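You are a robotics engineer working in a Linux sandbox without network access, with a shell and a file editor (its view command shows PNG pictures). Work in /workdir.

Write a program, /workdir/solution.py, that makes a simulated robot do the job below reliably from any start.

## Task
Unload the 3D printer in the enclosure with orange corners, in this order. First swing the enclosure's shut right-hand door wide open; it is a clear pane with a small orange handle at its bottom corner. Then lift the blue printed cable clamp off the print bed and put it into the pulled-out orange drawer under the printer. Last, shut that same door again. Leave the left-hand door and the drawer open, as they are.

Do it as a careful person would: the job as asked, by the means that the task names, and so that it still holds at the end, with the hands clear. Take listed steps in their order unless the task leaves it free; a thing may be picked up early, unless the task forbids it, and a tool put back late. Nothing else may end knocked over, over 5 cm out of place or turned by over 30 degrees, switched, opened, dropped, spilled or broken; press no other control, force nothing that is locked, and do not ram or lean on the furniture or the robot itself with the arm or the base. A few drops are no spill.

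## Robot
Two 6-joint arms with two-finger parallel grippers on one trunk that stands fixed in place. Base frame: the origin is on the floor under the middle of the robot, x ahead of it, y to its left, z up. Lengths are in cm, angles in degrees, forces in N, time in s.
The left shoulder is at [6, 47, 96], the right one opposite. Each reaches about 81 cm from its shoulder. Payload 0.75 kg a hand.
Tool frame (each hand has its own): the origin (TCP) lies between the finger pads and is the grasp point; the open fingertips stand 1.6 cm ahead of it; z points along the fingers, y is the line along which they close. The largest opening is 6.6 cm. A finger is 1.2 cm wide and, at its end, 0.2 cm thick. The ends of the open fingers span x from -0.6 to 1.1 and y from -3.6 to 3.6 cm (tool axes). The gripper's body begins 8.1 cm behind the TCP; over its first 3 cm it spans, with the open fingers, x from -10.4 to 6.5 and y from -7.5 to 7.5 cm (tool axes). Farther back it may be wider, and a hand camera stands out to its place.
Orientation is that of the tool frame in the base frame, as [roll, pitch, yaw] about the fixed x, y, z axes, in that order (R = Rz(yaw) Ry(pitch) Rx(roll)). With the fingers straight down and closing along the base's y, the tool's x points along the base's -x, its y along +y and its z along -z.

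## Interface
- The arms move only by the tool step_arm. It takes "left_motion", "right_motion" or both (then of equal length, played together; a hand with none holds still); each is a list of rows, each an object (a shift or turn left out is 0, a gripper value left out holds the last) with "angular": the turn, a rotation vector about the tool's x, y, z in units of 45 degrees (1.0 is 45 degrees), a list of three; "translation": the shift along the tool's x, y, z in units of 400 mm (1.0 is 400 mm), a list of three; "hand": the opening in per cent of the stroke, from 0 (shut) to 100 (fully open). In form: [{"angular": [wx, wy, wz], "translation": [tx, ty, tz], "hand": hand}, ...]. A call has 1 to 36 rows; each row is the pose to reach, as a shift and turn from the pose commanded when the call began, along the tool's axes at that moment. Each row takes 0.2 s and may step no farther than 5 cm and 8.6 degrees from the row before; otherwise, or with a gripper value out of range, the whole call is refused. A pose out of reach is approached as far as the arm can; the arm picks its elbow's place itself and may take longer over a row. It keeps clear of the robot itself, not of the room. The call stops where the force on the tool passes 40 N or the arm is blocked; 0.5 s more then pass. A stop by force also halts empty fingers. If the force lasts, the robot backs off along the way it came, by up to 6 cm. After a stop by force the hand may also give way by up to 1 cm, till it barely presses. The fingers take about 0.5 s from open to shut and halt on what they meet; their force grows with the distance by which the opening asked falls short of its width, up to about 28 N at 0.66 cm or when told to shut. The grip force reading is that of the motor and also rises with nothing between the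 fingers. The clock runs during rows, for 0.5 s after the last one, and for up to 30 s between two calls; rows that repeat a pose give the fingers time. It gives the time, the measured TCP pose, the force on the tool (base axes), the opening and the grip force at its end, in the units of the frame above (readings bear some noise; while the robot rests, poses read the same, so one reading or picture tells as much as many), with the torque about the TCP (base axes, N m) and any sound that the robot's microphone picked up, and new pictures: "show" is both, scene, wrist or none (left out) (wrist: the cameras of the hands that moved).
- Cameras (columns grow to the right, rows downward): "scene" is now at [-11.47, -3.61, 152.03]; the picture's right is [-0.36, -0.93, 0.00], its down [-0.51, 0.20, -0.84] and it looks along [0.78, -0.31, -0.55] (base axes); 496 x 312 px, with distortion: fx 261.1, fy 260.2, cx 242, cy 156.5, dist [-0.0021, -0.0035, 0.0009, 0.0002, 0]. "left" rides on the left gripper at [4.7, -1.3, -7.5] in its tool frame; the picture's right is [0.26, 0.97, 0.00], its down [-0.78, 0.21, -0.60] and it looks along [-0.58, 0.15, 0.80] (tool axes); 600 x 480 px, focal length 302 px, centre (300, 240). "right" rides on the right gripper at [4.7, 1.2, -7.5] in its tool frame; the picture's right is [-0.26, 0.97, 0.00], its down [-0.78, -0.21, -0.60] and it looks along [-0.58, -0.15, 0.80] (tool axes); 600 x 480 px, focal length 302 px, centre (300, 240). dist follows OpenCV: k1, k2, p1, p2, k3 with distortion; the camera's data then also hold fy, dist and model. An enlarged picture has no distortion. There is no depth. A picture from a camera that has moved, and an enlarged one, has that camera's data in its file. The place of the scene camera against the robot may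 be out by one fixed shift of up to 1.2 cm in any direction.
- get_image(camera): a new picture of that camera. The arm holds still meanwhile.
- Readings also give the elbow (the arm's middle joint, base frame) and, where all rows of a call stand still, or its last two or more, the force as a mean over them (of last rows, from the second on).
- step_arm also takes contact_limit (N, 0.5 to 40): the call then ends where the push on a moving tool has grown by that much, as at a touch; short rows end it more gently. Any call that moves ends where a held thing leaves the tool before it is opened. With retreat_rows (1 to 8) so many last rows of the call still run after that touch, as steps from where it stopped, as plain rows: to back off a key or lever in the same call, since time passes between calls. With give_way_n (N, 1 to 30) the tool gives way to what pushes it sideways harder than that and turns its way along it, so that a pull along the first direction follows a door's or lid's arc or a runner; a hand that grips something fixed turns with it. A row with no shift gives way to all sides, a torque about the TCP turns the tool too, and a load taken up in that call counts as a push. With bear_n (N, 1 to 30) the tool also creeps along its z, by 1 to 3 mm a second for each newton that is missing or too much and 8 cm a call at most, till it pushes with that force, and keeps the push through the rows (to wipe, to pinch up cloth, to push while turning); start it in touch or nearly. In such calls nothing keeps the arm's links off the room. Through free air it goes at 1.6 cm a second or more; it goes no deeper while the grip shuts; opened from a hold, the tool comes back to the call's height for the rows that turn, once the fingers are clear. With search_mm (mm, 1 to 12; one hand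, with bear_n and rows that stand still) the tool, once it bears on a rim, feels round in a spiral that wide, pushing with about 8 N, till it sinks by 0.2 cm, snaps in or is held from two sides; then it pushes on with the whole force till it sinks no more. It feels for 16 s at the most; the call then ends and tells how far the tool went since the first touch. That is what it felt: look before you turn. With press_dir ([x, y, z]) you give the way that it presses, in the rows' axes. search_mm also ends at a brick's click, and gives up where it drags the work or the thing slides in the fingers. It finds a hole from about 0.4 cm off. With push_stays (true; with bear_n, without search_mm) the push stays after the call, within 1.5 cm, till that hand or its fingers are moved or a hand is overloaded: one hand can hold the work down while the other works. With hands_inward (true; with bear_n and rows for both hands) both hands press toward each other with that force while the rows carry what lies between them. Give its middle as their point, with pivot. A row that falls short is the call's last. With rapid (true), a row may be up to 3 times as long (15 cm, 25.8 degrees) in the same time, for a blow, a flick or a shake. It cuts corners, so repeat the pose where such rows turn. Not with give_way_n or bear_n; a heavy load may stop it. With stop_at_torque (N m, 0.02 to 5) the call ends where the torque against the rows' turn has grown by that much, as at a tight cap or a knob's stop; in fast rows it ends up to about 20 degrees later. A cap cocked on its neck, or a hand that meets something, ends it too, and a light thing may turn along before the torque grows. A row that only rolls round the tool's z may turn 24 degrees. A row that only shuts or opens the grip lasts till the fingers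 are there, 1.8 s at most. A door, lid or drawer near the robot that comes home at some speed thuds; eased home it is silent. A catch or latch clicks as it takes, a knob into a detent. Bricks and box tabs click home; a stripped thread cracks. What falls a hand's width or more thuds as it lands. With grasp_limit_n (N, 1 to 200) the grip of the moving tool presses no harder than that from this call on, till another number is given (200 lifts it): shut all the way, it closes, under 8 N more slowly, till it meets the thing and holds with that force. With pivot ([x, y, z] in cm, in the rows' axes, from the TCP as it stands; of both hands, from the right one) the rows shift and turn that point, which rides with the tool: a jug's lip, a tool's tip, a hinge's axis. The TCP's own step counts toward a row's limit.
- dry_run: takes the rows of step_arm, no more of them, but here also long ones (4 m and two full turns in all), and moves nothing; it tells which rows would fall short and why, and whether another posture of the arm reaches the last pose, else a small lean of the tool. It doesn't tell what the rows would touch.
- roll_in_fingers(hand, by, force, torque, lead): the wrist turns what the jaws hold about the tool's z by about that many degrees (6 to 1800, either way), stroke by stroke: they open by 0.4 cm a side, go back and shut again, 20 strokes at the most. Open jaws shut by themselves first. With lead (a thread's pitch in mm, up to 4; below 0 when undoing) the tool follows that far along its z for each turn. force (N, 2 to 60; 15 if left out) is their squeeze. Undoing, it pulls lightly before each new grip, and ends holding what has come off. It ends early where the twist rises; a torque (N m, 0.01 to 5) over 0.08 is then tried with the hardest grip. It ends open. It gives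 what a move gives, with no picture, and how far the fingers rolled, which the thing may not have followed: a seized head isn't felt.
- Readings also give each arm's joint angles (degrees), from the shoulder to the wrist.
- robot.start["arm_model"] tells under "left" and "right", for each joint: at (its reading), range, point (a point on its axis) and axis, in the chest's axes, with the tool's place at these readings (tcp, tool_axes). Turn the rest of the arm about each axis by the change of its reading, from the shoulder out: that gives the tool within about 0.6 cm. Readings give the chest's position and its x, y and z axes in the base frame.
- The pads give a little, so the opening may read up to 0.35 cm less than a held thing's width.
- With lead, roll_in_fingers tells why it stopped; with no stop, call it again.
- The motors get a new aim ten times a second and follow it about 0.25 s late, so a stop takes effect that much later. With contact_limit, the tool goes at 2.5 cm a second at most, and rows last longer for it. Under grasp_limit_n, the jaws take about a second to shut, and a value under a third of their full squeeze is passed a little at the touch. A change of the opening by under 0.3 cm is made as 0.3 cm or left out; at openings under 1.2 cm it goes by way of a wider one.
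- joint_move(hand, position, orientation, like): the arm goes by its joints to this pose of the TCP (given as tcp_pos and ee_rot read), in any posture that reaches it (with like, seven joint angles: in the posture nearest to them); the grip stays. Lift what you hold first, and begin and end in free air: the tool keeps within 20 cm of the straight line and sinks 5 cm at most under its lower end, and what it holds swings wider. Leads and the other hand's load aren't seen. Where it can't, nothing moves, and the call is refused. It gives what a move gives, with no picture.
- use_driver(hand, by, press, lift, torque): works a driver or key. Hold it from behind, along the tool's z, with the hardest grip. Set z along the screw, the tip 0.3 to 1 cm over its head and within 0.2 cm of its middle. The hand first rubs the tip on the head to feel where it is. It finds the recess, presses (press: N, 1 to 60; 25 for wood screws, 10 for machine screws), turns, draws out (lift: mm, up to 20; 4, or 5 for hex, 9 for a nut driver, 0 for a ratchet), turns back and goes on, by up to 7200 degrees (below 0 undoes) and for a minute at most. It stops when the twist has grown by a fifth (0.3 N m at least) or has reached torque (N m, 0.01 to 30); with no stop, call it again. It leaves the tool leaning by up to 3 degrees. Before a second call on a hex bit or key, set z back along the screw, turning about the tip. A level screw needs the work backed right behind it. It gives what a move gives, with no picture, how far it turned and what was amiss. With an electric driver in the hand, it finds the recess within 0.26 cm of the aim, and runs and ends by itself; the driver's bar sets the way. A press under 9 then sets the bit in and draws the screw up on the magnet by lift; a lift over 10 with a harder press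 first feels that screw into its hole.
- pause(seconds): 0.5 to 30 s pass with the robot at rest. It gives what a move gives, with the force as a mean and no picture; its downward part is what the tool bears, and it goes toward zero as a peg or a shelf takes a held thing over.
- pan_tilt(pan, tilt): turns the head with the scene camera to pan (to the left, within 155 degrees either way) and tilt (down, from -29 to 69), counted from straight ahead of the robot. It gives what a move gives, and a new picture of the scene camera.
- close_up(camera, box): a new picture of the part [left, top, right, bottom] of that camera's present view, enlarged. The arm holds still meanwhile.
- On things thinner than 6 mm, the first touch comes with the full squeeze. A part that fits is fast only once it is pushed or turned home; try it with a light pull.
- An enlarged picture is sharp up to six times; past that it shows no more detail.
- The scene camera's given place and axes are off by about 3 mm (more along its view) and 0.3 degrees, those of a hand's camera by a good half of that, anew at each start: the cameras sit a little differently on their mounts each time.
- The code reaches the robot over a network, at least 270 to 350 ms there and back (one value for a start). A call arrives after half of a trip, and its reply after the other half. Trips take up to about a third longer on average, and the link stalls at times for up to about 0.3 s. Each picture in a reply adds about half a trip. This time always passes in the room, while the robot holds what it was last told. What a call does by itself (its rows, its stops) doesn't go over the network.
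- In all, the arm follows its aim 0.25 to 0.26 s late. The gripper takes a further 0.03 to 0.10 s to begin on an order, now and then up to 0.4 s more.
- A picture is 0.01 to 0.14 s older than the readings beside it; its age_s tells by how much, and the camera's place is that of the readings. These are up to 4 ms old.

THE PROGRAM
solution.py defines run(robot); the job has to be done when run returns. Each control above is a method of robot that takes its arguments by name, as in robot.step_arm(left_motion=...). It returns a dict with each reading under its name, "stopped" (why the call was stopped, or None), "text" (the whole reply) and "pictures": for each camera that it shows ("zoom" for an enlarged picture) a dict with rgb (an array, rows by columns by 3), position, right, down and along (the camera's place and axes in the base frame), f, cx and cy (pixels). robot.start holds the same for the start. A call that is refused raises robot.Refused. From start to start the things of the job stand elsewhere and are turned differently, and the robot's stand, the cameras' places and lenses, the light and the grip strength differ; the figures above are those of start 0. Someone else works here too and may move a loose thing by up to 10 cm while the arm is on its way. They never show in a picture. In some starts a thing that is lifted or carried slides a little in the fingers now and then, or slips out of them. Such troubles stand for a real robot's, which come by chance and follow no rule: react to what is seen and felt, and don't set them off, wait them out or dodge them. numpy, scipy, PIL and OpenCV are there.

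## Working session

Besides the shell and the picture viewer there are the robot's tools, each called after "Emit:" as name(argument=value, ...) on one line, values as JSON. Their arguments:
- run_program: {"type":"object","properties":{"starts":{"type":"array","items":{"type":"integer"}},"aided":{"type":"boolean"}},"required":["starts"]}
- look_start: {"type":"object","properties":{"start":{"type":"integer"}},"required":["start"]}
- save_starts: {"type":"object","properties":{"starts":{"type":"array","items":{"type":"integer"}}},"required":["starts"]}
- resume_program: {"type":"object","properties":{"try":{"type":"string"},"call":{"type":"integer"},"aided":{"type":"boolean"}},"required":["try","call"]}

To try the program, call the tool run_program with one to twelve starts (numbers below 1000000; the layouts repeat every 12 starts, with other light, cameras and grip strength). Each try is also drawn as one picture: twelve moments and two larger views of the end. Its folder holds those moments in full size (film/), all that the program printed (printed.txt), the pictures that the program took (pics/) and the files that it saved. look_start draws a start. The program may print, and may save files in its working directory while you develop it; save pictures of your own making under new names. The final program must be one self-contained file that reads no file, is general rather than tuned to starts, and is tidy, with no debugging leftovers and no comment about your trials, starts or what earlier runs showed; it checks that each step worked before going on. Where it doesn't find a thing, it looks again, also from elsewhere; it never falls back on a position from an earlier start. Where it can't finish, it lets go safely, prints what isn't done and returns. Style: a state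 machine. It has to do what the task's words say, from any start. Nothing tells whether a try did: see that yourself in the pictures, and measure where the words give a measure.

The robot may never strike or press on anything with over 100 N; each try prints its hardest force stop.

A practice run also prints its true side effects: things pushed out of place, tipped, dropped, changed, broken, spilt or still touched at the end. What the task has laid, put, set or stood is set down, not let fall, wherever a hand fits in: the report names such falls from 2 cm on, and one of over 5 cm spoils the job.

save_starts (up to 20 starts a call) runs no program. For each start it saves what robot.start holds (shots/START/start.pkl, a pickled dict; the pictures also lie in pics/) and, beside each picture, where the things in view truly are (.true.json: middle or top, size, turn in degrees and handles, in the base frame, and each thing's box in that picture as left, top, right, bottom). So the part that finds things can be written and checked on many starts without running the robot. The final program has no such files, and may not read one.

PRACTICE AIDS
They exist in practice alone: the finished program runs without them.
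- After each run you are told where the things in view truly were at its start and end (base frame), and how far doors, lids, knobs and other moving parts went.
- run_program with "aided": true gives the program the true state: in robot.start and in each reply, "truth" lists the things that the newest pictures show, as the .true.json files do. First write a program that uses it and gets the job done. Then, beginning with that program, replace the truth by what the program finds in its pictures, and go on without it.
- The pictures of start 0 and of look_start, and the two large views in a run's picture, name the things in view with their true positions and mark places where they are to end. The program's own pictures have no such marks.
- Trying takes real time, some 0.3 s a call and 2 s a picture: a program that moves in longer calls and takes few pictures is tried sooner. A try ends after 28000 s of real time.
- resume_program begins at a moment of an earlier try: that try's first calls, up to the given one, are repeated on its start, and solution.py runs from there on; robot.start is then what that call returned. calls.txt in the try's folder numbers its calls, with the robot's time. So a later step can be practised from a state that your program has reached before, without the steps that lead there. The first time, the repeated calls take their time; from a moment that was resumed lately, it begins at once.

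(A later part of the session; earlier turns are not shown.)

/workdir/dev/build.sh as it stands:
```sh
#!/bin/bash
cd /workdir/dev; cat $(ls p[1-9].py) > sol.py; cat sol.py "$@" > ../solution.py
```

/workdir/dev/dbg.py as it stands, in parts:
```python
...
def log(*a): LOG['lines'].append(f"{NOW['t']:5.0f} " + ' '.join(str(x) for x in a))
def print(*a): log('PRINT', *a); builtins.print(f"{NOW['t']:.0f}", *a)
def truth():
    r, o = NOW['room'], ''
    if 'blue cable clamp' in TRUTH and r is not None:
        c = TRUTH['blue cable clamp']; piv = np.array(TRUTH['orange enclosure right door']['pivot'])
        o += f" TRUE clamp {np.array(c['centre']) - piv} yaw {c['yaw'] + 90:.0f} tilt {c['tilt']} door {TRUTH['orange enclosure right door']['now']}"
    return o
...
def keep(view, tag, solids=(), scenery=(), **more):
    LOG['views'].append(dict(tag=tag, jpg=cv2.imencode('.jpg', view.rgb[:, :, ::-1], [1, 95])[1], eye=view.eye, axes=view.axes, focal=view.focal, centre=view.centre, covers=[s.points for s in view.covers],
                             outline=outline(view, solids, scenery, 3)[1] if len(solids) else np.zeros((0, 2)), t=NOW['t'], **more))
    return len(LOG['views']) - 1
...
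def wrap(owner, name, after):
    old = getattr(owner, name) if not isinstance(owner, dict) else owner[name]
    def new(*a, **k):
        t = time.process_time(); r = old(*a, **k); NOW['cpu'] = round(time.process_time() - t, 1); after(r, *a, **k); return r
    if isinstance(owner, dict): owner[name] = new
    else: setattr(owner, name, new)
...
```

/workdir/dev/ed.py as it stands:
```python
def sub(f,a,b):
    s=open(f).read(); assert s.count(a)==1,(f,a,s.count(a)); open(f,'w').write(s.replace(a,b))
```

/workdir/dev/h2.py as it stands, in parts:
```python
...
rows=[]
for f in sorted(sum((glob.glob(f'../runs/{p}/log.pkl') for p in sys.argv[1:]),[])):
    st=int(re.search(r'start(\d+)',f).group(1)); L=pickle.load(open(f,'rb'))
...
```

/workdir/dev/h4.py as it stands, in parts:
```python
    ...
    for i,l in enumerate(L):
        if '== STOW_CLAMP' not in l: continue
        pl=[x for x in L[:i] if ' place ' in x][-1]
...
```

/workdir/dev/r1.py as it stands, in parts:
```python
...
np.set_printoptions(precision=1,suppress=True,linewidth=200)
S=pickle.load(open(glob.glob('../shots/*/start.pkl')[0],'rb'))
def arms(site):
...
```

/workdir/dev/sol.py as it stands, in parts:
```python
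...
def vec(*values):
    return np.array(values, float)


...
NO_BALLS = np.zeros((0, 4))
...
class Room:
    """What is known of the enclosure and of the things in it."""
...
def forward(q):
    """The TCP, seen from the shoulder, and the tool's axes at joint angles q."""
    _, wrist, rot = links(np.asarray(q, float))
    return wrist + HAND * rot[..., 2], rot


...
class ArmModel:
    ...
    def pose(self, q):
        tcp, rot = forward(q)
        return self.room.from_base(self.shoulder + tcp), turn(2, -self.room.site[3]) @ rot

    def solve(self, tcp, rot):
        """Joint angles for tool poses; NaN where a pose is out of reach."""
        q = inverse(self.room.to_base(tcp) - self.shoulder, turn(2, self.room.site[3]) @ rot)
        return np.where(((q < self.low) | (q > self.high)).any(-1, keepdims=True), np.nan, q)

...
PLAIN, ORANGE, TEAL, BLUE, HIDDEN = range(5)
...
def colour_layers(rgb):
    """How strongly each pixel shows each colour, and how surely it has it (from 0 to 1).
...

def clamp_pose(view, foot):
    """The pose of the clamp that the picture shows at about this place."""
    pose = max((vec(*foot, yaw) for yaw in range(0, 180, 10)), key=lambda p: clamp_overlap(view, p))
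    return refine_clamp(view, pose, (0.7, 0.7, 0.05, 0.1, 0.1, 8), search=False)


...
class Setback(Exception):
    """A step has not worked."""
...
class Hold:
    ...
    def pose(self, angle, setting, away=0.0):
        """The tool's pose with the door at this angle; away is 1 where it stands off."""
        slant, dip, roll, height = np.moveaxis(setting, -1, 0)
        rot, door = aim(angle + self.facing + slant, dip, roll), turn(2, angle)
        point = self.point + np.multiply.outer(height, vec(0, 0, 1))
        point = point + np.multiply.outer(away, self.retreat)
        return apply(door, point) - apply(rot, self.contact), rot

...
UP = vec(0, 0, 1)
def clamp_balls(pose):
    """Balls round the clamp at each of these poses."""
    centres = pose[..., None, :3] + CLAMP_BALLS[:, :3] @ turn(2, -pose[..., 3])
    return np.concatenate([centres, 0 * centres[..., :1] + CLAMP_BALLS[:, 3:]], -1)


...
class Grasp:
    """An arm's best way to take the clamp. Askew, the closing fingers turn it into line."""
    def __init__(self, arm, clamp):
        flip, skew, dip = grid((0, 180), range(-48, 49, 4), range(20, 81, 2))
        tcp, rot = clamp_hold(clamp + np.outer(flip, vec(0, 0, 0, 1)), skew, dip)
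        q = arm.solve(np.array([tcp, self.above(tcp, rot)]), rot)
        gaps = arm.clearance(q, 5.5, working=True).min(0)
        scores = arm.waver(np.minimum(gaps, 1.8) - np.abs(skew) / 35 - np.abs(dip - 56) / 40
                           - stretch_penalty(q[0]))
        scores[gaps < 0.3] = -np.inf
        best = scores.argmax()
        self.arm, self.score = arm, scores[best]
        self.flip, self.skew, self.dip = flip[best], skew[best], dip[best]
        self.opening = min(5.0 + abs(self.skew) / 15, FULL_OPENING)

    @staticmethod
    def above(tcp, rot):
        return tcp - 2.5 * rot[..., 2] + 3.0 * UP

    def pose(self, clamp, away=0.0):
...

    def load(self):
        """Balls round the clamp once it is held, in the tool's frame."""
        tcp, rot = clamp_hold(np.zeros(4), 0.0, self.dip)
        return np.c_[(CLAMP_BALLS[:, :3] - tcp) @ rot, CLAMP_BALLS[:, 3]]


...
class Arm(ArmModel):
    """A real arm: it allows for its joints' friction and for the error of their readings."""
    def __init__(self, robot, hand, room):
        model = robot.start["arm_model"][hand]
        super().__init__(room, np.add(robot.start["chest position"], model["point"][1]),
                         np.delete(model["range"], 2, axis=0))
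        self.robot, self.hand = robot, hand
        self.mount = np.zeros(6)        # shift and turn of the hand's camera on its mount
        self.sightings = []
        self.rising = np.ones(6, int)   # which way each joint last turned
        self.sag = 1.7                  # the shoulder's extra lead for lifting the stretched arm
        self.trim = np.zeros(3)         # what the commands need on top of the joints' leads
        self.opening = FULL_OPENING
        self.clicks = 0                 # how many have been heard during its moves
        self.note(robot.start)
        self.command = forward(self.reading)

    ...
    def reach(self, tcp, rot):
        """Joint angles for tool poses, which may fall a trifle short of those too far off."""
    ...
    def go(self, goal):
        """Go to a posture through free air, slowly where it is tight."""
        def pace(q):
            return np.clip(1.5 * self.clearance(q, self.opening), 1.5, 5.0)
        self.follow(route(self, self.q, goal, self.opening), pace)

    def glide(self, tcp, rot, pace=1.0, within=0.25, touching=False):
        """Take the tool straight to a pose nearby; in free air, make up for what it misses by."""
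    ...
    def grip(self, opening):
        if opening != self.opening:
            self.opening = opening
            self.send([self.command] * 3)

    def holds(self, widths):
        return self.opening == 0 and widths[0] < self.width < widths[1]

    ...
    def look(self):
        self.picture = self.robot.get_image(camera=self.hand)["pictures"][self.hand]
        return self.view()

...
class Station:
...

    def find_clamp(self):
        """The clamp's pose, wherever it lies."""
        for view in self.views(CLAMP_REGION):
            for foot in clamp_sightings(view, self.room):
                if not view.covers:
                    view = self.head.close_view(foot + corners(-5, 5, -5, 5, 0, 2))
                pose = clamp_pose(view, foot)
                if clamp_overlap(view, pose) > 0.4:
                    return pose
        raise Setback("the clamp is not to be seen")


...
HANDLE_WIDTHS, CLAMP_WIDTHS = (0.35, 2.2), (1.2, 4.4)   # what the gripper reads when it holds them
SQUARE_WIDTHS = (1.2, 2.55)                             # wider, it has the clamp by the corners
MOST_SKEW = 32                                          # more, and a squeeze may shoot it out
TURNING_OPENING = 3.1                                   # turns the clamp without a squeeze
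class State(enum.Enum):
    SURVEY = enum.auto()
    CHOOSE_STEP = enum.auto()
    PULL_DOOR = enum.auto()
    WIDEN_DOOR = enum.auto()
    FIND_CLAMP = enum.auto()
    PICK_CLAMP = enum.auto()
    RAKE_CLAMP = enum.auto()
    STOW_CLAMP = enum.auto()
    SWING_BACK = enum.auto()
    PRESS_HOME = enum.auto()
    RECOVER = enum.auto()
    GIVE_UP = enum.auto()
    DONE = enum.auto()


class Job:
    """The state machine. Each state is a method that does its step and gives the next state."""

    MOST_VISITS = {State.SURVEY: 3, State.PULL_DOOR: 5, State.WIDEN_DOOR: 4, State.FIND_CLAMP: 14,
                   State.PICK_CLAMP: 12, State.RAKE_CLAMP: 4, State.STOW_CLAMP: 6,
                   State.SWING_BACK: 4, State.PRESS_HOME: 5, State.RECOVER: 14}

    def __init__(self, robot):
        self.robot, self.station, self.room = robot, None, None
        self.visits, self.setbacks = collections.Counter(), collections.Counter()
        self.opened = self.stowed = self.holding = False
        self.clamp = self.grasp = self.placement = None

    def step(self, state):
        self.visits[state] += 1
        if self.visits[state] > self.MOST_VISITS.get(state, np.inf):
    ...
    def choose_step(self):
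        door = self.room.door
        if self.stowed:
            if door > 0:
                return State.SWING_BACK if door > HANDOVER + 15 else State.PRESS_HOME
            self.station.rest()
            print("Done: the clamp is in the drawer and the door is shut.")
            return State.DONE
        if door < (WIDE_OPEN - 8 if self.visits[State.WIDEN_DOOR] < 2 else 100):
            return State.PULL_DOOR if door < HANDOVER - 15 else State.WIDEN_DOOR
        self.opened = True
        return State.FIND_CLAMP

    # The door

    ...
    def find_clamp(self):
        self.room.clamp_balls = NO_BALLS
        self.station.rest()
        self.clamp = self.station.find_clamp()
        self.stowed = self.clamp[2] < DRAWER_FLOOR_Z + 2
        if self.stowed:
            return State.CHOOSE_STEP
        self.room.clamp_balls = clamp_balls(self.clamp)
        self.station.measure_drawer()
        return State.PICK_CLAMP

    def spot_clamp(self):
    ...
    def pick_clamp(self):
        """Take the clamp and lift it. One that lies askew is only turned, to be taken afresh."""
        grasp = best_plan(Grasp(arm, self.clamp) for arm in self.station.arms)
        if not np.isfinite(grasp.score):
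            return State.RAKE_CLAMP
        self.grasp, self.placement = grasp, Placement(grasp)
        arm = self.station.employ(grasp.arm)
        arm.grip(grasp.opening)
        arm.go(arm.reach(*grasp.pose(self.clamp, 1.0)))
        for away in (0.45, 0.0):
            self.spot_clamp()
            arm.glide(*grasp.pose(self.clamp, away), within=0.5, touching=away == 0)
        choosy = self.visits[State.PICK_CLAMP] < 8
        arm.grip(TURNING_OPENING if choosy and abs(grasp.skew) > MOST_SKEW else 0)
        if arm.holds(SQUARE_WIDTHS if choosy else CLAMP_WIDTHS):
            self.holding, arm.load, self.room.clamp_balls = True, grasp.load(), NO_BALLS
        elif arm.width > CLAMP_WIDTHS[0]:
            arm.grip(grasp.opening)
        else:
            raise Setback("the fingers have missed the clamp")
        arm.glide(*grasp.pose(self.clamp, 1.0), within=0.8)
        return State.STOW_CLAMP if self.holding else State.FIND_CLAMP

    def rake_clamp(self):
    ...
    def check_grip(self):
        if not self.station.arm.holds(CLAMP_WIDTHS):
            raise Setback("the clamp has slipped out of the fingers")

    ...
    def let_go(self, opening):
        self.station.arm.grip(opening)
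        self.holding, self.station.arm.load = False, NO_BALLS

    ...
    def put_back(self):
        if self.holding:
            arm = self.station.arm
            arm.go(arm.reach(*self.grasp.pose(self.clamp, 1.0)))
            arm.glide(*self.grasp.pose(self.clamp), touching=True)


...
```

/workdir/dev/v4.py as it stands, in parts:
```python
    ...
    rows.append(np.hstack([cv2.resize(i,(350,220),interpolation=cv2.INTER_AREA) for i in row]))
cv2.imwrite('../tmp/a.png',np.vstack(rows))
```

```bash
cd /workdir; cat > solution.py <<'E'
import numpy as np
from scipy.spatial.transform import Rotation
def run(robot):
    def tell(r):
        print(r.get('t'), r.get('left_grip_width'), r.get('left_gripper_force'), r.get('left_tcp_pos'), r.get('stopped'), r.get('heard'),
              [(t['centre'], t['yaw'], t['tilt']) for t in r.get('truth', []) or [] if 'clamp' in t['name']])
    tell(robot.start)
    d, w = np.array([-4.151, 0.539, -5.785]), np.array([0.592, -1.031, -1.167])
    shares = [0.42, 0.53, 0.65, 0.77, 0.88, 1, 1]
    tell(robot.step_arm(left_motion=[{'translation': (s * d / 40).tolist(), 'angular': (s * w / 45).tolist(), 'hand': 0} for s in shares], show='wrist'))
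    tell(robot.get_image(camera='left'))
E
```

```text
(no output)
```

Emit:
resume_program(try="035_start293", call=51, aided=true)

```text
start 293: the program ran to its end; ended at 138 s after 2 calls; force stops 0; side effects: clamp is still touched; picture: runs/041_start293/film.png
truly, at the start (base frame, cm): orange enclosure right door middle [49.4, -8.9, 114.6], turned to 0.0 degrees (shut 0.0, open 130.0); blue cable clamp middle [55.9, 6.4, 100.5], turned -127.0 degrees; orange tool drawer middle [45.3, -7.4, 84.0], slid to 13.0 (shut 0.0, open 16.0); orange enclosure left door middle [39.1, 27.4, 114.6], turned to 105.0 degrees (shut 0.0, open 130.0); orange enclosure power button middle [49.0, 27.7, 97.9], slid to -0.0 (shut 0.0, open 0.3); orange enclosure printer stop key middle [52.1, -3.8, 95.8], slid to -0.0 (shut 0.0, open 0.2); orange enclosure printer start key middle [53.6, -3.8, 97.4], slid to -0.0 (shut 0.0, open 0.2); hex key middle [41.0, -7.2, 83.3], turned -86.0 degrees; stubby screwdriver middle [47.5, -7.2, 84.7], turned -95.0 degrees; orange enclosure printer dial middle [52.7, 8.4, 96.9], turned to -50.0 degrees (shut -50.0, open 50.0); black enclosure left door middle [44.3, -51.1, 123.0], turned to 99.0 degrees (shut 0.0, open 130.0)
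truly, at the end (base frame, cm): orange enclosure right door middle [40.9, -26.1, 114.6], turned to 127.0 degrees (shut 0.0, open 130.0); blue cable clamp middle [54.8, 7.9, 104.4], turned -94.0 degrees; orange tool drawer middle [45.3, -7.4, 84.0], slid to 13.0 (shut 0.0, open 16.0); orange enclosure printer dial middle [52.7, 8.4, 96.9], turned to -50.0 degrees (shut -50.0, open 50.0); orange enclosure printer start key middle [53.6, -3.8, 97.4], slid to -0.0 (shut 0.0, open 0.2); orange enclosure printer stop key middle [52.1, -3.8, 95.8], slid to -0.0 (shut 0.0, open 0.2); textured steel sheet middle [65.2, -0.1, 99.5], turned -90.0 degrees; orange enclosure print bed middle [66.0, -0.1, 98.9], slid to -15.0 (shut -15.0, open 5.0); orange nozzle drawer middle [58.3, 10.5, 84.0], slid to 0.0 (shut 0.0, open 16.0); orange enclosure left door middle [39.1, 27.4, 114.6], turned to 105.0 degrees (shut 0.0, open 130.0); stubby screwdriver middle [47.5, -7.2, 84.7], turned -95.0 degrees; black enclosure left door middle [44.3, -51.1, 123.0], turned to 99.0 degrees (shut 0.0, open 130.0); orange enclosure printer gantry middle [79.2, 9.6, 123.0], slid to 19.0 (shut -0.6, open 19.0); black enclosure power button middle [53.6, -50.0, 102.6], slid to -0.0 (shut 0.0, open 0.3); orange enclosure print head middle [75.8, -7.8, 125.2], slid to 7.8 (shut -11.0, open 11.0); print head cable middle [88.5, 5.9, 120.6]
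truly, parts that move: orange enclosure right door turns from 0 (shut) to 130 (open) degrees: 0 at the start, 0 to 127 on the way, 127 at the end; orange tool drawer slides from 0 (shut) to 160 (open) mm: 130 at the start, 130 to 130 on the way, 130 at the end; orange enclosure left door turns from 0 (shut) to 130 (open) degrees: 105 at the start, 105 to 105 on the way, 105 at the end; orange enclosure power button slides from 0 (shut) to 3 (open) mm: -0 at the start, -0 to -0 on the way, -0 at the end; orange enclosure printer stop key slides from 0 (shut) to 2 (open) mm: -0 at the start, -0 to -0 on the way, -0 at the end; orange enclosure printer start key slides from 0 (shut) to 2 (open) mm: -0 at the start, -0 to -0 on the way, -0 at the end; orange enclosure printer dial turns from -50 (shut) to 50 (open) degrees: -50 at the start, -50 to -50 on the way, -50 at the end; black enclosure left door turns from 0 (shut) to 130 (open) degrees: 99 at the start, 99 to 99 on the way, 99 at the end
134.6 2.42 33.1 [53.78, 7.54, 101.2] None None [([57.3, 7.3, 100.5], -94.0, 0)]
136.8 2.42 33.1 [51.33, 8.15, 105.1] None None [([54.8, 7.9, 104.3], -94.0, 1)]
None None None None None None [([54.8, 7.9, 104.4], -94.0, 1)]
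```

```bash
cd /workdir/dev; ./build.sh dbg.py; cat > s1.py <<'E'
import glob,pickle,re,sys,cv2,numpy as np
tiles=[]
for f in sorted(sum((glob.glob(f'../runs/{p}/log.pkl') for p in sys.argv[1:]),[])):
    L=pickle.load(open(f,'rb')); ls=L['lines']
    for i,l in enumerate(ls):
        if '== STOW_CLAMP' in l:
            nxt=[x for x in ls[i+1:i+8] if '  fit ' in x]
            if not nxt or any('Setback' in x for x in ls[i+1:i+6]): continue
            k=int(nxt[0].split('fit')[1].split()[0]); im=cv2.imdecode(L['views'][k]['jpg'],1)
            if im.shape[:2]!=(480,600): continue
            im=cv2.resize(im[20:280,170:430],(170,170))
            g=max((x for x in ls[:i] if ' grasp ' in x and 'inf' not in x and int(x.split()[0])>=int([y for y in ls[:i] if '== PICK' in y][-1].split()[0])),key=lambda x:float(x.split('score')[1].split()[0]))
            cv2.putText(im,f[8:11]+' '+f.split('start')[1][:3]+' '+g.split()[2][0]+g.split()[-1],(2,165),0,.45,(0,255,255),1); tiles.append((g.split()[2][0],int(g.split()[-1]),im))
tiles=[t[2] for t in sorted(tiles,key=lambda t:t[:2])]
print(len(tiles)); tiles+=[0*tiles[0]]*(-len(tiles)%9)
cv2.imwrite('../tmp/a.png',np.vstack([np.hstack(tiles[k:k+9]) for k in range(0,len(tiles),9)]))
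E
python s1.py '03[1-6]*'
```

```text
46
```

View /workdir/tmp/a.png

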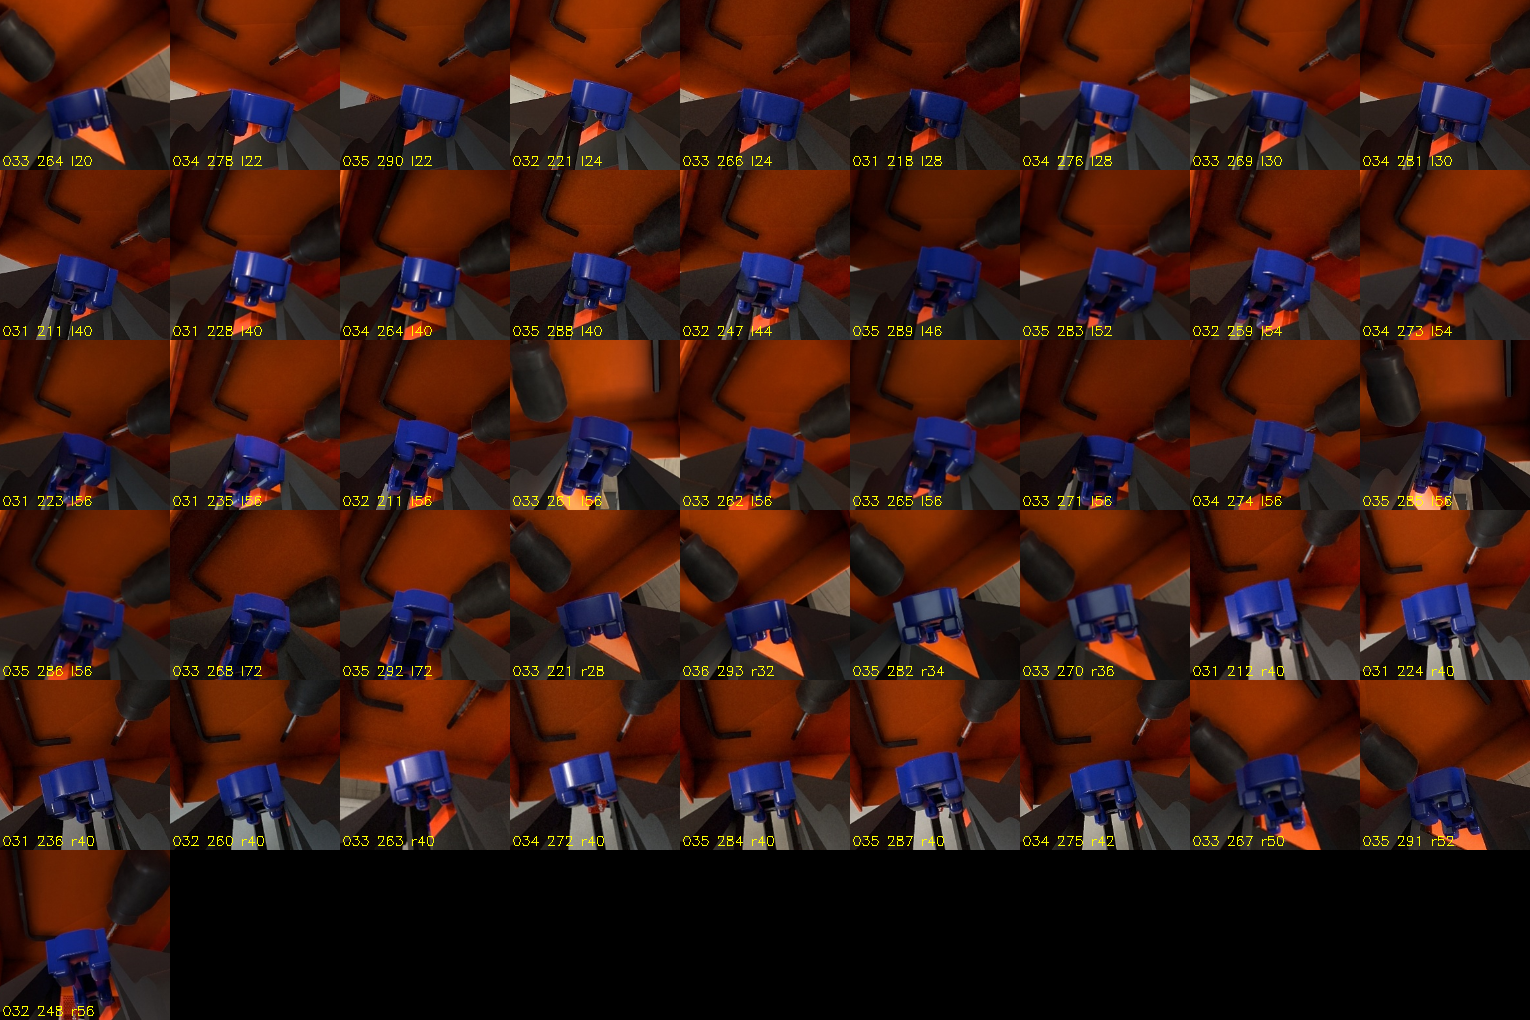

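```bash
cd /workdir/dev; cat > /tmp/e2.py <<'E'
from ed import sub
sub('p3.py','''        q = arm.solve(np.array([tcp, self.above(tcp, rot)]), rot)
''','''        self.back = np.clip((clamp[0] - 8) / 3, 0, 1)   # the lift stays over the bed
        q = arm.solve(np.array([tcp, self.above(tcp, rot), self.above(tcp, rot, self.back)]), rot)
''')
sub('p3.py','''    def above(tcp, rot):
        return tcp - 2.5 * rot[..., 2] + 3.0 * UP
''','''    def above(tcp, rot, back=1.0):
        return tcp - 2.5 * rot[..., 2] * vec(back, back, 1) + 3.0 * UP
''')
sub('p3.py','''    def load(self):
''','''    def lifted(self, clamp):
        tcp, rot = self.pose(clamp)
        return self.above(tcp, rot, self.back), rot

    def load(self):
''')
sub('p2.py','''def clamp_pose(view, foot):
''','''def clamp_stays(before, after):
    """Whether two pictures of a hand show the clamp sitting the same way in its fingers."""
    blues = np.array([before.mask[BLUE], after.mask[BLUE]])
    return blues.min(0).sum() >= 0.55 * blues.max(0).sum()


def clamp_pose(view, foot):
''')
sub('p6.py','''    RAKE_CLAMP = enum.auto()
''','''    RAKE_CLAMP = enum.auto()
    LIFT_CLAMP = enum.auto()
''')
sub('p6.py','''                   State.SWING_BACK: 4, State.PRESS_HOME: 5, State.RECOVER: 14}
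''','''                   State.SWING_BACK: 4, State.PRESS_HOME: 5, State.RECOVER: 14}
    MOST_FAILED_SEARCHES = 3
''')
sub('p6.py','''    def find_clamp(self):
        self.room.clamp_balls = NO_BALLS
''','''    def find_clamp(self):
        if self.setbacks[State.FIND_CLAMP] >= self.MOST_FAILED_SEARCHES:
            return State.GIVE_UP
        self.room.clamp_balls = NO_BALLS
''')
sub('p6.py','''        """Take the clamp and lift it. One that lies askew is only turned, to be taken afresh."""
''','''        """Take hold of the clamp. One that lies askew is only turned, to be taken afresh."""
''')
sub('p6.py','''        choosy = self.visits[State.PICK_CLAMP] < 8
        arm.grip(TURNING_OPENING if choosy and abs(grasp.skew) > MOST_SKEW else 0)
        if arm.holds(SQUARE_WIDTHS if choosy else CLAMP_WIDTHS):
            self.holding, arm.load, self.room.clamp_balls = True, grasp.load(), NO_BALLS
        elif arm.width > CLAMP_WIDTHS[0]:
            arm.grip(grasp.opening)
        else:
            raise Setback("the fingers have missed the clamp")
        arm.glide(*grasp.pose(self.clamp, 1.0), within=0.8)
        return State.STOW_CLAMP if self.holding else State.FIND_CLAMP
''','''        tcp, rot = grasp.pose(self.clamp)
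        short = (arm.pose(arm.q)[0] - tcp)[2]
        if short > 0.35:
            arm.glide(tcp - short * UP, rot, touching=True)
        arm.grip(TURNING_OPENING if self.choosy() and abs(grasp.skew) > MOST_SKEW else 0)
        if arm.width <= CLAMP_WIDTHS[0]:
            raise Setback("the fingers have missed the clamp")
        if not arm.holds(SQUARE_WIDTHS if self.choosy() else CLAMP_WIDTHS):
            return self.leave_clamp()
        self.holding, arm.load, self.room.clamp_balls = True, grasp.load(), NO_BALLS
        return State.LIFT_CLAMP

    def choosy(self):
        """Whether there are tries enough left to turn down a poor grip."""
        return self.visits[State.PICK_CLAMP] < 8

    def leave_clamp(self):
        self.let_go(self.grasp.opening)
        self.station.arm.glide(*self.grasp.pose(self.clamp, 1.0), within=0.8)
        self.room.clamp_balls = clamp_balls(self.clamp)
        return State.FIND_CLAMP

    def lift_clamp(self):
        """Lift the clamp off the bed. If it slides in the fingers, set it down again."""
        arm = self.station.arm
        seated = arm.look()
        arm.glide(*self.grasp.lifted(self.clamp), within=0.8)
        self.check_grip()
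        if not self.choosy() or clamp_stays(seated, arm.look()):
            return State.STOW_CLAMP
        print("The clamp has slid in the fingers; it is set down to be taken afresh.")
        arm.glide(*self.grasp.pose(self.clamp), touching=True)
        return self.leave_clamp()
''')
sub('p6.py','''        self.room.clamp_balls = clamp_balls(self.clamp)
        return State.FIND_CLAMP

    def lift''','''        return State.FIND_CLAMP

    def lift''')
sub('p6.py','''            arm.go(arm.reach(*self.grasp.pose(self.clamp, 1.0)))
            arm.glide(*self.grasp.pose(self.clamp), touching=True)
''','''            arm.go(arm.reach(*self.grasp.lifted(self.clamp)))
            arm.glide(*self.grasp.pose(self.clamp), touching=True)
''')
open('dbg.py','a').write('''def _stays(r, a, b):
    m = np.array([a.mask[BLUE], b.mask[BLUE]]); log('  seat', keep(a, 'seat'), keep(b, 'seat'), 'iou %.2f area %.0f %.0f' % (m.min(0).sum() / m.max(0).sum(), m[0].sum(), m[1].sum()), truth())
wrap(globals(), 'clamp_stays', _stays)
''')
E
PYTHONPATH=. python /tmp/e2.py; ./build.sh dbg.py; awk 'length>100' sol.py; python - <<'E'
from sol import *
import json,glob
def V(f):
    j=json.load(open(f[:-4]+'.json')); 
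    return colour_layers(cv2.imread(f)[:,:,::-1])[1][BLUE]
a=V(sorted(glob.glob('../runs/038_start293/pics/*left.png'))[0])
for f in sorted(glob.glob('../runs/03[78]_start293/pics/*left.png')+glob.glob('../runs/04[01]_start293/pics/*left.png')):
    b=V(f); m=np.array([a,b]); print(f[8:], round(m.min(0).sum()/m.max(0).sum(),2), int(b.sum()))
E
```

```text
037_start293/pics/071_left.png 0.1 5828
038_start293/pics/069_left.png 1.0 3929
038_start293/pics/071_left.png 0.93 3800
038_start293/pics/072_left.png 0.87 4068
038_start293/pics/073_left.png 0.82 4050
038_start293/pics/074_left.png 0.81 3999
038_start293/pics/075_left.png 0.79 3933
040_start293/pics/070_left.png 0.85 3374
040_start293/pics/071_left.png 0.82 3456
040_start293/pics/072_left.png 0.79 3463
040_start293/pics/073_left.png 0.77 3450
040_start293/pics/074_left.png 0.75 3477
040_start293/pics/076_left.png 0.76 3342
040_start293/pics/077_left.png 0.75 3256
040_start293/pics/078_left.png 0.75 3208
040_start293/pics/079_left.png 0.74 3175
040_start293/pics/080_left.png 0.73 3216
040_start293/pics/081_left.png 0.73 3253
040_start293/pics/082_left.png 0.7 3140
040_start293/pics/084_left.png 0.69 3111
040_start293/pics/085_left.png 0.68 3038
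041_start293/pics/070_left.png 0.78 3380
041_start293/pics/071_left.png 0.78 3339
```

```bash
cd /workdir/dev; sed -i 's/>= 0.55 \* blues.max/>= 0.45 * blues.max/' p2.py; cat > /tmp/t.py <<'E'


def run(robot):
    def tell(tag):
        r = arm.reply; p = robot.get_image(camera='left')
        print(tag, arm.pose(arm.q)[0].round(2), arm.width, r['left_wrist_force'], r.get('heard'), [(t['centre'], t['yaw'], t['tilt']) for t in p.get('truth', []) or [] if 'clamp' in t['name']])
    import types
    start = dict(robot.start); start.update(arm_model=MODEL)
    r = types.SimpleNamespace(start=start, step_arm=robot.step_arm, get_image=robot.get_image)
    room = Room((49.55, -19.95, 93.12, -0.37)); arm = Arm(r, 'left', room)
    arm.offsets = vec(0.6, 0, 0.04, -1.07, -1.76, -1.04); arm.opening = 0
    arm.command = forward(vec(-52.62, 21.61, 75.16, 54.38, 49.14, -68.47)); arm.rising = np.array([0, 0, 1, 0, 1, 1]); arm.trim = vec(0.13, -0.33, 0.7)
    tell('start')
    goal = arm.pose(vec(-50.57, 28.56, 76.26, 59.4, 43.68, -74.88) + arm.offsets)
    arm.glide(*goal, touching=True); tell('down')
    arm.grip(6.6); tell('open')
    arm.glide(Grasp.above(*goal), goal[1], within=0.8); tell('up')
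E
python - <<'E'
import pickle,glob,numpy as np,json
S=pickle.load(open(glob.glob('../shots/*/start.pkl')[0],'rb'))
m=json.loads(json.dumps(S['arm_model'],default=lambda a:np.asarray(a).tolist()))
open('/tmp/t.py','a').write('MODEL = '+repr(m)+'\n')
E
./build.sh /tmp/t.py
```

```text
(no output)
```

Emit:
resume_program(try="035_start293", call=52, aided=true)

```text
start 293: the program ran to its end; ended at 146 s after 7 calls; force stops 0; side effects: none; picture: runs/042_start293/film.png
truly, at the start (base frame, cm): orange enclosure right door middle [49.4, -8.9, 114.6], turned to 0.0 degrees (shut 0.0, open 130.0); blue cable clamp middle [55.9, 6.4, 100.5], turned -127.0 degrees; orange tool drawer middle [45.3, -7.4, 84.0], slid to 13.0 (shut 0.0, open 16.0); orange enclosure left door middle [39.1, 27.4, 114.6], turned to 105.0 degrees (shut 0.0, open 130.0); orange enclosure power button middle [49.0, 27.7, 97.9], slid to -0.0 (shut 0.0, open 0.3); orange enclosure printer stop key middle [52.1, -3.8, 95.8], slid to -0.0 (shut 0.0, open 0.2); orange enclosure printer start key middle [53.6, -3.8, 97.4], slid to -0.0 (shut 0.0, open 0.2); hex key middle [41.0, -7.2, 83.3], turned -86.0 degrees; stubby screwdriver middle [47.5, -7.2, 84.7], turned -95.0 degrees; orange enclosure printer dial middle [52.7, 8.4, 96.9], turned to -50.0 degrees (shut -50.0, open 50.0); black enclosure left door middle [44.3, -51.1, 123.0], turned to 99.0 degrees (shut 0.0, open 130.0)
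truly, at the end (base frame, cm): orange enclosure right door middle [40.9, -26.1, 114.6], turned to 127.0 degrees (shut 0.0, open 130.0); blue cable clamp middle [56.9, 7.0, 100.5], turned -97.0 degrees; orange tool drawer middle [45.3, -7.4, 84.0], slid to 13.0 (shut 0.0, open 16.0); orange enclosure printer dial middle [52.7, 8.4, 96.9], turned to -50.0 degrees (shut -50.0, open 50.0); orange enclosure printer start key middle [53.6, -3.8, 97.4], slid to -0.0 (shut 0.0, open 0.2); orange enclosure printer stop key middle [52.1, -3.8, 95.8], slid to -0.0 (shut 0.0, open 0.2); textured steel sheet middle [65.2, -0.1, 99.5], turned -90.0 degrees; orange enclosure print bed middle [66.0, -0.1, 98.9], slid to -14.99 (shut -15.0, open 5.0); orange nozzle drawer middle [58.3, 10.5, 84.0], slid to 0.0 (shut 0.0, open 16.0); orange enclosure left door middle [39.1, 27.4, 114.6], turned to 105.0 degrees (shut 0.0, open 130.0); stubby screwdriver middle [47.5, -7.2, 84.7], turned -95.0 degrees; black enclosure left door middle [44.3, -51.1, 123.0], turned to 99.0 degrees (shut 0.0, open 130.0); orange enclosure printer gantry middle [79.2, 9.6, 123.0], slid to 19.0 (shut -0.6, open 19.0); orange enclosure print head middle [75.8, -7.8, 125.2], slid to 7.8 (shut -11.0, open 11.0); black enclosure power button middle [53.6, -50.0, 102.6], slid to -0.0 (shut 0.0, open 0.3); print head cable middle [88.5, 5.9, 120.6]
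truly, parts that move: orange enclosure right door turns from 0 (shut) to 130 (open) degrees: 0 at the start, 0 to 127 on the way, 127 at the end; orange tool drawer slides from 0 (shut) to 160 (open) mm: 130 at the start, 130 to 130 on the way, 130 at the end; orange enclosure left door turns from 0 (shut) to 130 (open) degrees: 105 at the start, 105 to 105 on the way, 105 at the end; orange enclosure power button slides from 0 (shut) to 3 (open) mm: -0 at the start, -0 to -0 on the way, -0 at the end; orange enclosure printer stop key slides from 0 (shut) to 2 (open) mm: -0 at the start, -0 to -0 on the way, -0 at the end; orange enclosure printer start key slides from 0 (shut) to 2 (open) mm: -0 at the start, -0 to -0 on the way, -0 at the end; orange enclosure printer dial turns from -50 (shut) to 50 (open) degrees: -50 at the start, -50 to -50 on the way, -50 at the end; black enclosure left door turns from 0 (shut) to 130 (open) degrees: 99 at the start, 99 to 99 on the way, 99 at the end
start [ 2.05 27.88 12.14] 2.38 [8.1, -8.7, -4.2] None [([54.1, 7.9, 102.1], -95.0, 23)]
down [ 4.21 27.24  9.46] 2.38 [-8.9, 7.0, 10.3] None [([56.9, 7.0, 100.5], -97.0, 0)]
open [ 4.21 27.25  9.51] 6.58 [2.7, -2.3, 0.7] None [([56.9, 7.0, 100.5], -97.0, 0)]
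up [ 2.12 27.62 12.55] 6.58 [8.8, -8.2, -2.8] None [([56.9, 7.0, 100.5], -97.0, 0)]
```

```bash
cd /workdir/dev; ./build.sh dbg.py; python -c "import sol"
```

```text
(no output)
```

Emit:
run_program(starts=[294,295,296,297,298,299,300,301,302,303,304,305])

```text
start 294: the program ran to its end; ended at 247 s after 84 calls; force stops 0; side effects: none; picture: runs/043_start294/film.png
truly, at the start (base frame, cm): orange enclosure right door middle [49.4, -3.9, 114.6], turned to 0.0 degrees (shut 0.0, open 130.0); blue cable clamp middle [60.0, 3.2, 100.5], turned -66.0 degrees; orange tool drawer middle [45.3, -2.4, 84.0], slid to 13.0 (shut 0.0, open 16.0); orange enclosure left door middle [39.1, 32.4, 114.6], turned to 105.0 degrees (shut 0.0, open 130.0); black enclosure left door middle [44.3, -46.1, 123.0], turned to 99.0 degrees (shut 0.0, open 130.0); orange enclosure printer dial middle [52.7, 13.4, 96.9], turned to -50.0 degrees (shut -50.0, open 50.0); orange enclosure printer stop key middle [52.1, 1.2, 95.8], slid to -0.0 (shut 0.0, open 0.2); orange enclosure printer start key middle [53.6, 1.2, 97.4], slid to -0.0 (shut 0.0, open 0.2); orange enclosure power button middle [49.0, 32.7, 97.9], slid to -0.0 (shut 0.0, open 0.3); hex key middle [41.0, -2.2, 83.3], turned -86.0 degrees; black enclosure power button middle [53.6, -45.0, 102.6], slid to -0.0 (shut 0.0, open 0.3); stubby screwdriver middle [47.5, -2.2, 84.7], turned -95.0 degrees; pink nozzle label middle [56.4, -42.4, 136.6], turned -90.0 degrees; textured steel sheet middle [65.2, 4.9, 99.5], turned -90.0 degrees; orange enclosure print bed middle [66.0, 4.9, 98.9], slid to -15.0 (shut -15.0, open 5.0)
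truly, at the end (base frame, cm): orange enclosure right door middle [49.4, -3.9, 114.6], turned to 0.0 degrees (shut 0.0, open 130.0); blue cable clamp middle [42.9, 0.6, 84.0], turned -26.0 degrees; orange tool drawer middle [45.3, -2.4, 84.0], slid to 13.0 (shut 0.0, open 16.0); orange enclosure left door middle [39.1, 32.4, 114.6], turned to 105.0 degrees (shut 0.0, open 130.0); black enclosure left door middle [44.3, -46.1, 123.0], turned to 99.0 degrees (shut 0.0, open 130.0); orange enclosure power button middle [49.0, 32.7, 97.9], slid to -0.0 (shut 0.0, open 0.3); black enclosure power button middle [53.6, -45.0, 102.6], slid to -0.0 (shut 0.0, open 0.3); black enclosure printer dial middle [56.8, -64.8, 101.4], turned to -50.0 degrees (shut -50.0, open 50.0); pink nozzle label middle [56.4, -42.4, 136.6], turned -90.0 degrees
truly, parts that move: orange enclosure right door turns from 0 (shut) to 130 (open) degrees: 0 at the start, 0 to 126.8 on the way, 0 at the end; orange tool drawer slides from 0 (shut) to 160 (open) mm: 130 at the start, 130 to 130 on the way, 130 at the end; orange enclosure left door turns from 0 (shut) to 130 (open) degrees: 105 at the start, 105 to 105 on the way, 105 at the end; black enclosure left door turns from 0 (shut) to 130 (open) degrees: 99 at the start, 99 to 99 on the way, 99 at the end; orange enclosure printer dial turns from -50 (shut) to 50 (open) degrees: -50 at the start, -50 to -50 on the way, -50 at the end; orange enclosure printer stop key slides from 0 (shut) to 2 (open) mm: -0 at the start, -0 to -0 on the way, -0 at the end; orange enclosure printer start key slides from 0 (shut) to 2 (open) mm: -0 at the start, -0 to -0 on the way, -0 at the end; orange enclosure power button slides from 0 (shut) to 3 (open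) mm: -0 at the start, -0 to -0 on the way, -0 at the end
247 Done: the clamp is in the drawer and the door is shut.

start 295: the program ran to its end; ended at 316 s after 107 calls; force stops 2, the hardest at 40 N; side effects: none; picture: runs/043_start295/film.png
truly, at the start (base frame, cm): orange enclosure right door middle [49.4, 1.1, 114.6], turned to 0.0 degrees (shut 0.0, open 130.0); blue cable clamp middle [60.2, 11.7, 100.5], turned 26.0 degrees; orange tool drawer middle [45.3, 2.6, 84.0], slid to 13.0 (shut 0.0, open 16.0); orange enclosure left door middle [39.1, 37.4, 114.6], turned to 105.0 degrees (shut 0.0, open 130.0); orange enclosure printer dial middle [52.7, 18.4, 96.9], turned to -50.0 degrees (shut -50.0, open 50.0); orange enclosure printer stop key middle [52.1, 6.2, 95.8], slid to -0.0 (shut 0.0, open 0.2); orange enclosure printer start key middle [53.6, 6.2, 97.4], slid to -0.0 (shut 0.0, open 0.2); black enclosure left door middle [44.3, -41.1, 123.0], turned to 99.0 degrees (shut 0.0, open 130.0); hex key middle [41.0, 2.8, 83.3], turned -86.0 degrees; orange enclosure power button middle [49.0, 37.7, 97.9], slid to -0.0 (shut 0.0, open 0.3); stubby screwdriver middle [47.5, 2.8, 84.7], turned -95.0 degrees; textured steel sheet middle [65.2, 9.9, 99.5], turned -90.0 degrees; orange enclosure print bed middle [66.0, 9.9, 98.9], slid to -15.0 (shut -15.0, open 5.0); pink nozzle label middle [56.4, -37.4, 136.6], turned -90.0 degrees
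truly, at the end (base frame, cm): orange enclosure right door middle [49.4, 1.1, 114.6], turned to 0.0 degrees (shut 0.0, open 130.0); blue cable clamp middle [42.9, 2.4, 84.0], turned 12.0 degrees; orange tool drawer middle [45.1, 2.6, 84.0], slid to 13.26 (shut 0.0, open 16.0); orange enclosure left door middle [39.1, 37.4, 114.6], turned to 105.0 degrees (shut 0.0, open 130.0); black enclosure left door middle [44.3, -41.1, 123.0], turned to 99.0 degrees (shut 0.0, open 130.0); orange enclosure power button middle [49.0, 37.7, 97.9], slid to -0.0 (shut 0.0, open 0.3); black enclosure power button middle [53.6, -40.0, 102.6], slid to -0.0 (shut 0.0, open 0.3); black enclosure printer dial middle [56.9, -59.8, 101.4], turned to -50.0 degrees (shut -50.0, open 50.0); pink nozzle label middle [56.4, -37.4, 136.6], turned -90.0 degrees
truly, parts that move: orange enclosure right door turns from 0 (shut) to 130 (open) degrees: 0 at the start, 0 to 126.1 on the way, 0 at the end; orange tool drawer slides from 0 (shut) to 160 (open) mm: 130 at the start, 130 to 132.6 on the way, 132.6 at the end; orange enclosure left door turns from 0 (shut) to 130 (open) degrees: 105 at the start, 105 to 105 on the way, 105 at the end; orange enclosure printer dial turns from -50 (shut) to 50 (open) degrees: -50 at the start, -50 to -50 on the way, -50 at the end; orange enclosure printer stop key slides from 0 (shut) to 2 (open) mm: -0 at the start, -0 to -0 on the way, -0 at the end; orange enclosure printer start key slides from 0 (shut) to 2 (open) mm: -0 at the start, -0 to -0 on the way, -0 at the end; black enclosure left door turns from 0 (shut) to 130 (open) degrees: 99 at the start, 99 to 99 on the way, 99 at the end; orange enclosure power button slides from 0 (shut) to 3 (open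) mm: -0 at the start, -0 to -0 on the way, -0 at the end
315 Done: the clamp is in the drawer and the door is shut.

start 296: the program ran to its end; ended at 299 s after 102 calls; force stops 0; side effects: none; picture: runs/043_start296/film.png
truly, at the start (base frame, cm): orange enclosure right door middle [44.4, -13.9, 114.6], turned to 0.0 degrees (shut 0.0, open 130.0); blue cable clamp middle [58.7, -0.5, 100.5], turned 58.0 degrees; orange tool drawer middle [40.3, -12.4, 84.0], slid to 13.0 (shut 0.0, open 16.0); orange enclosure left door middle [34.1, 22.4, 114.6], turned to 105.0 degrees (shut 0.0, open 130.0); black enclosure left door middle [39.3, -56.1, 123.0], turned to 99.0 degrees (shut 0.0, open 130.0); orange enclosure power button middle [44.0, 22.7, 97.9], slid to -0.0 (shut 0.0, open 0.3); black enclosure power button middle [48.6, -55.0, 102.6], slid to -0.0 (shut 0.0, open 0.3); hex key middle [36.0, -12.2, 83.3], turned -86.0 degrees; pink nozzle label middle [51.4, -52.4, 136.6], turned -90.0 degrees; stubby screwdriver middle [42.5, -12.2, 84.7], turned -95.0 degrees; orange enclosure printer dial middle [47.7, 3.4, 96.9], turned to -50.0 degrees (shut -50.0, open 50.0); textured steel sheet middle [60.2, -5.1, 99.5], turned -90.0 degrees; orange enclosure print bed middle [61.0, -5.1, 98.9], slid to -15.0 (shut -15.0, open 5.0); filament feed tube middle [70.3, -20.2, 129.8]; orange enclosure print head middle [70.8, -12.8, 125.2], slid to 7.8 (shut -11.0, open 11.0)
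truly, at the end (base frame, cm): orange enclosure right door middle [44.4, -13.9, 114.6], turned to 0.0 degrees (shut 0.0, open 130.0); blue cable clamp middle [37.9, -12.8, 84.0], turned 18.0 degrees; orange tool drawer middle [40.0, -12.4, 84.0], slid to 13.34 (shut 0.0, open 16.0); black enclosure left door middle [39.3, -56.1, 123.0], turned to 99.0 degrees (shut 0.0, open 130.0); orange enclosure left door middle [34.1, 22.4, 114.6], turned to 105.0 degrees (shut 0.0, open 130.0); black enclosure power button middle [48.6, -55.0, 102.6], slid to -0.0 (shut 0.0, open 0.3); orange enclosure power button middle [44.0, 22.7, 97.9], slid to -0.0 (shut 0.0, open 0.3); black enclosure printer dial middle [51.8, -74.8, 101.4], turned to -50.0 degrees (shut -50.0, open 50.0); print spatula middle [52.3, -51.1, 85.2], turned -90.0 degrees; yellow pliers middle [60.0, -51.4, 92.1], turned -90.0 degrees
truly, parts that move: orange enclosure right door turns from 0 (shut) to 130 (open) degrees: 0 at the start, 0 to 130 on the way, 0 at the end; orange tool drawer slides from 0 (shut) to 160 (open) mm: 130 at the start, 130 to 133.4 on the way, 133.4 at the end; orange enclosure left door turns from 0 (shut) to 130 (open) degrees: 105 at the start, 105 to 105 on the way, 105 at the end; black enclosure left door turns from 0 (shut) to 130 (open) degrees: 99 at the start, 99 to 99 on the way, 99 at the end; orange enclosure power button slides from 0 (shut) to 3 (open) mm: -0 at the start, -0 to -0 on the way, -0 at the end; black enclosure power button slides from 0 (shut) to 3 (open) mm: -0 at the start, -0 to -0 on the way, -0 at the end; orange enclosure printer dial turns from -50 (shut) to 50 (open) degrees: -50 at the start, -50 to -50 on the way, -50 at the end; orange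 enclosure print bed slides from -150 (shut) to 50 (open) mm: -150 at the start, -150 to -150 on the way, -150 at the end
298 Done: the clamp is in the drawer and the door is shut.

start 297: the program ran to its end; ended at 267 s after 98 calls; force stops 2, the hardest at 40 N; side effects: none; picture: runs/043_start297/film.png
truly, at the start (base frame, cm): orange enclosure right door middle [44.4, 16.1, 114.6], turned to 0.0 degrees (shut 0.0, open 130.0); blue cable clamp middle [58.8, 21.7, 100.5], turned -77.0 degrees; orange tool drawer middle [40.3, 17.6, 84.0], slid to 13.0 (shut 0.0, open 16.0); black enclosure left door middle [39.3, -26.1, 123.0], turned to 99.0 degrees (shut 0.0, open 130.0); orange enclosure left door middle [34.1, 52.4, 114.6], turned to 105.0 degrees (shut 0.0, open 130.0); black enclosure right door middle [49.0, -62.0, 123.0], turned to 0.0 degrees (shut 0.0, open 130.0); orange enclosure printer dial middle [47.7, 33.4, 96.9], turned to -50.0 degrees (shut -50.0, open 50.0); black enclosure printer dial middle [51.9, -44.8, 101.4], turned to -50.0 degrees (shut -50.0, open 50.0); orange enclosure printer start key middle [48.6, 21.2, 97.4], slid to -0.0 (shut 0.0, open 0.2); orange enclosure printer stop key middle [47.1, 21.2, 95.8], slid to -0.0 (shut 0.0, open 0.2); black enclosure printer stop key middle [51.3, -57.0, 100.3], slid to -0.0 (shut 0.0, open 0.2); black enclosure printer start key middle [52.8, -57.0, 101.9], slid to -0.0 (shut 0.0, open 0.2); black enclosure power button middle [48.6, -25.0, 102.6], slid to -0.0 (shut 0.0, open 0.3); orange enclosure power button middle [44.0, 52.7, 97.9], slid to -0.0 (shut 0.0, open 0.3); textured steel sheet middle [60.2, 24.9, 99.5], turned -90.0 degrees; orange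 enclosure print bed middle [61.0, 24.9, 98.9], slid to -15.0 (shut -15.0, open 5.0)
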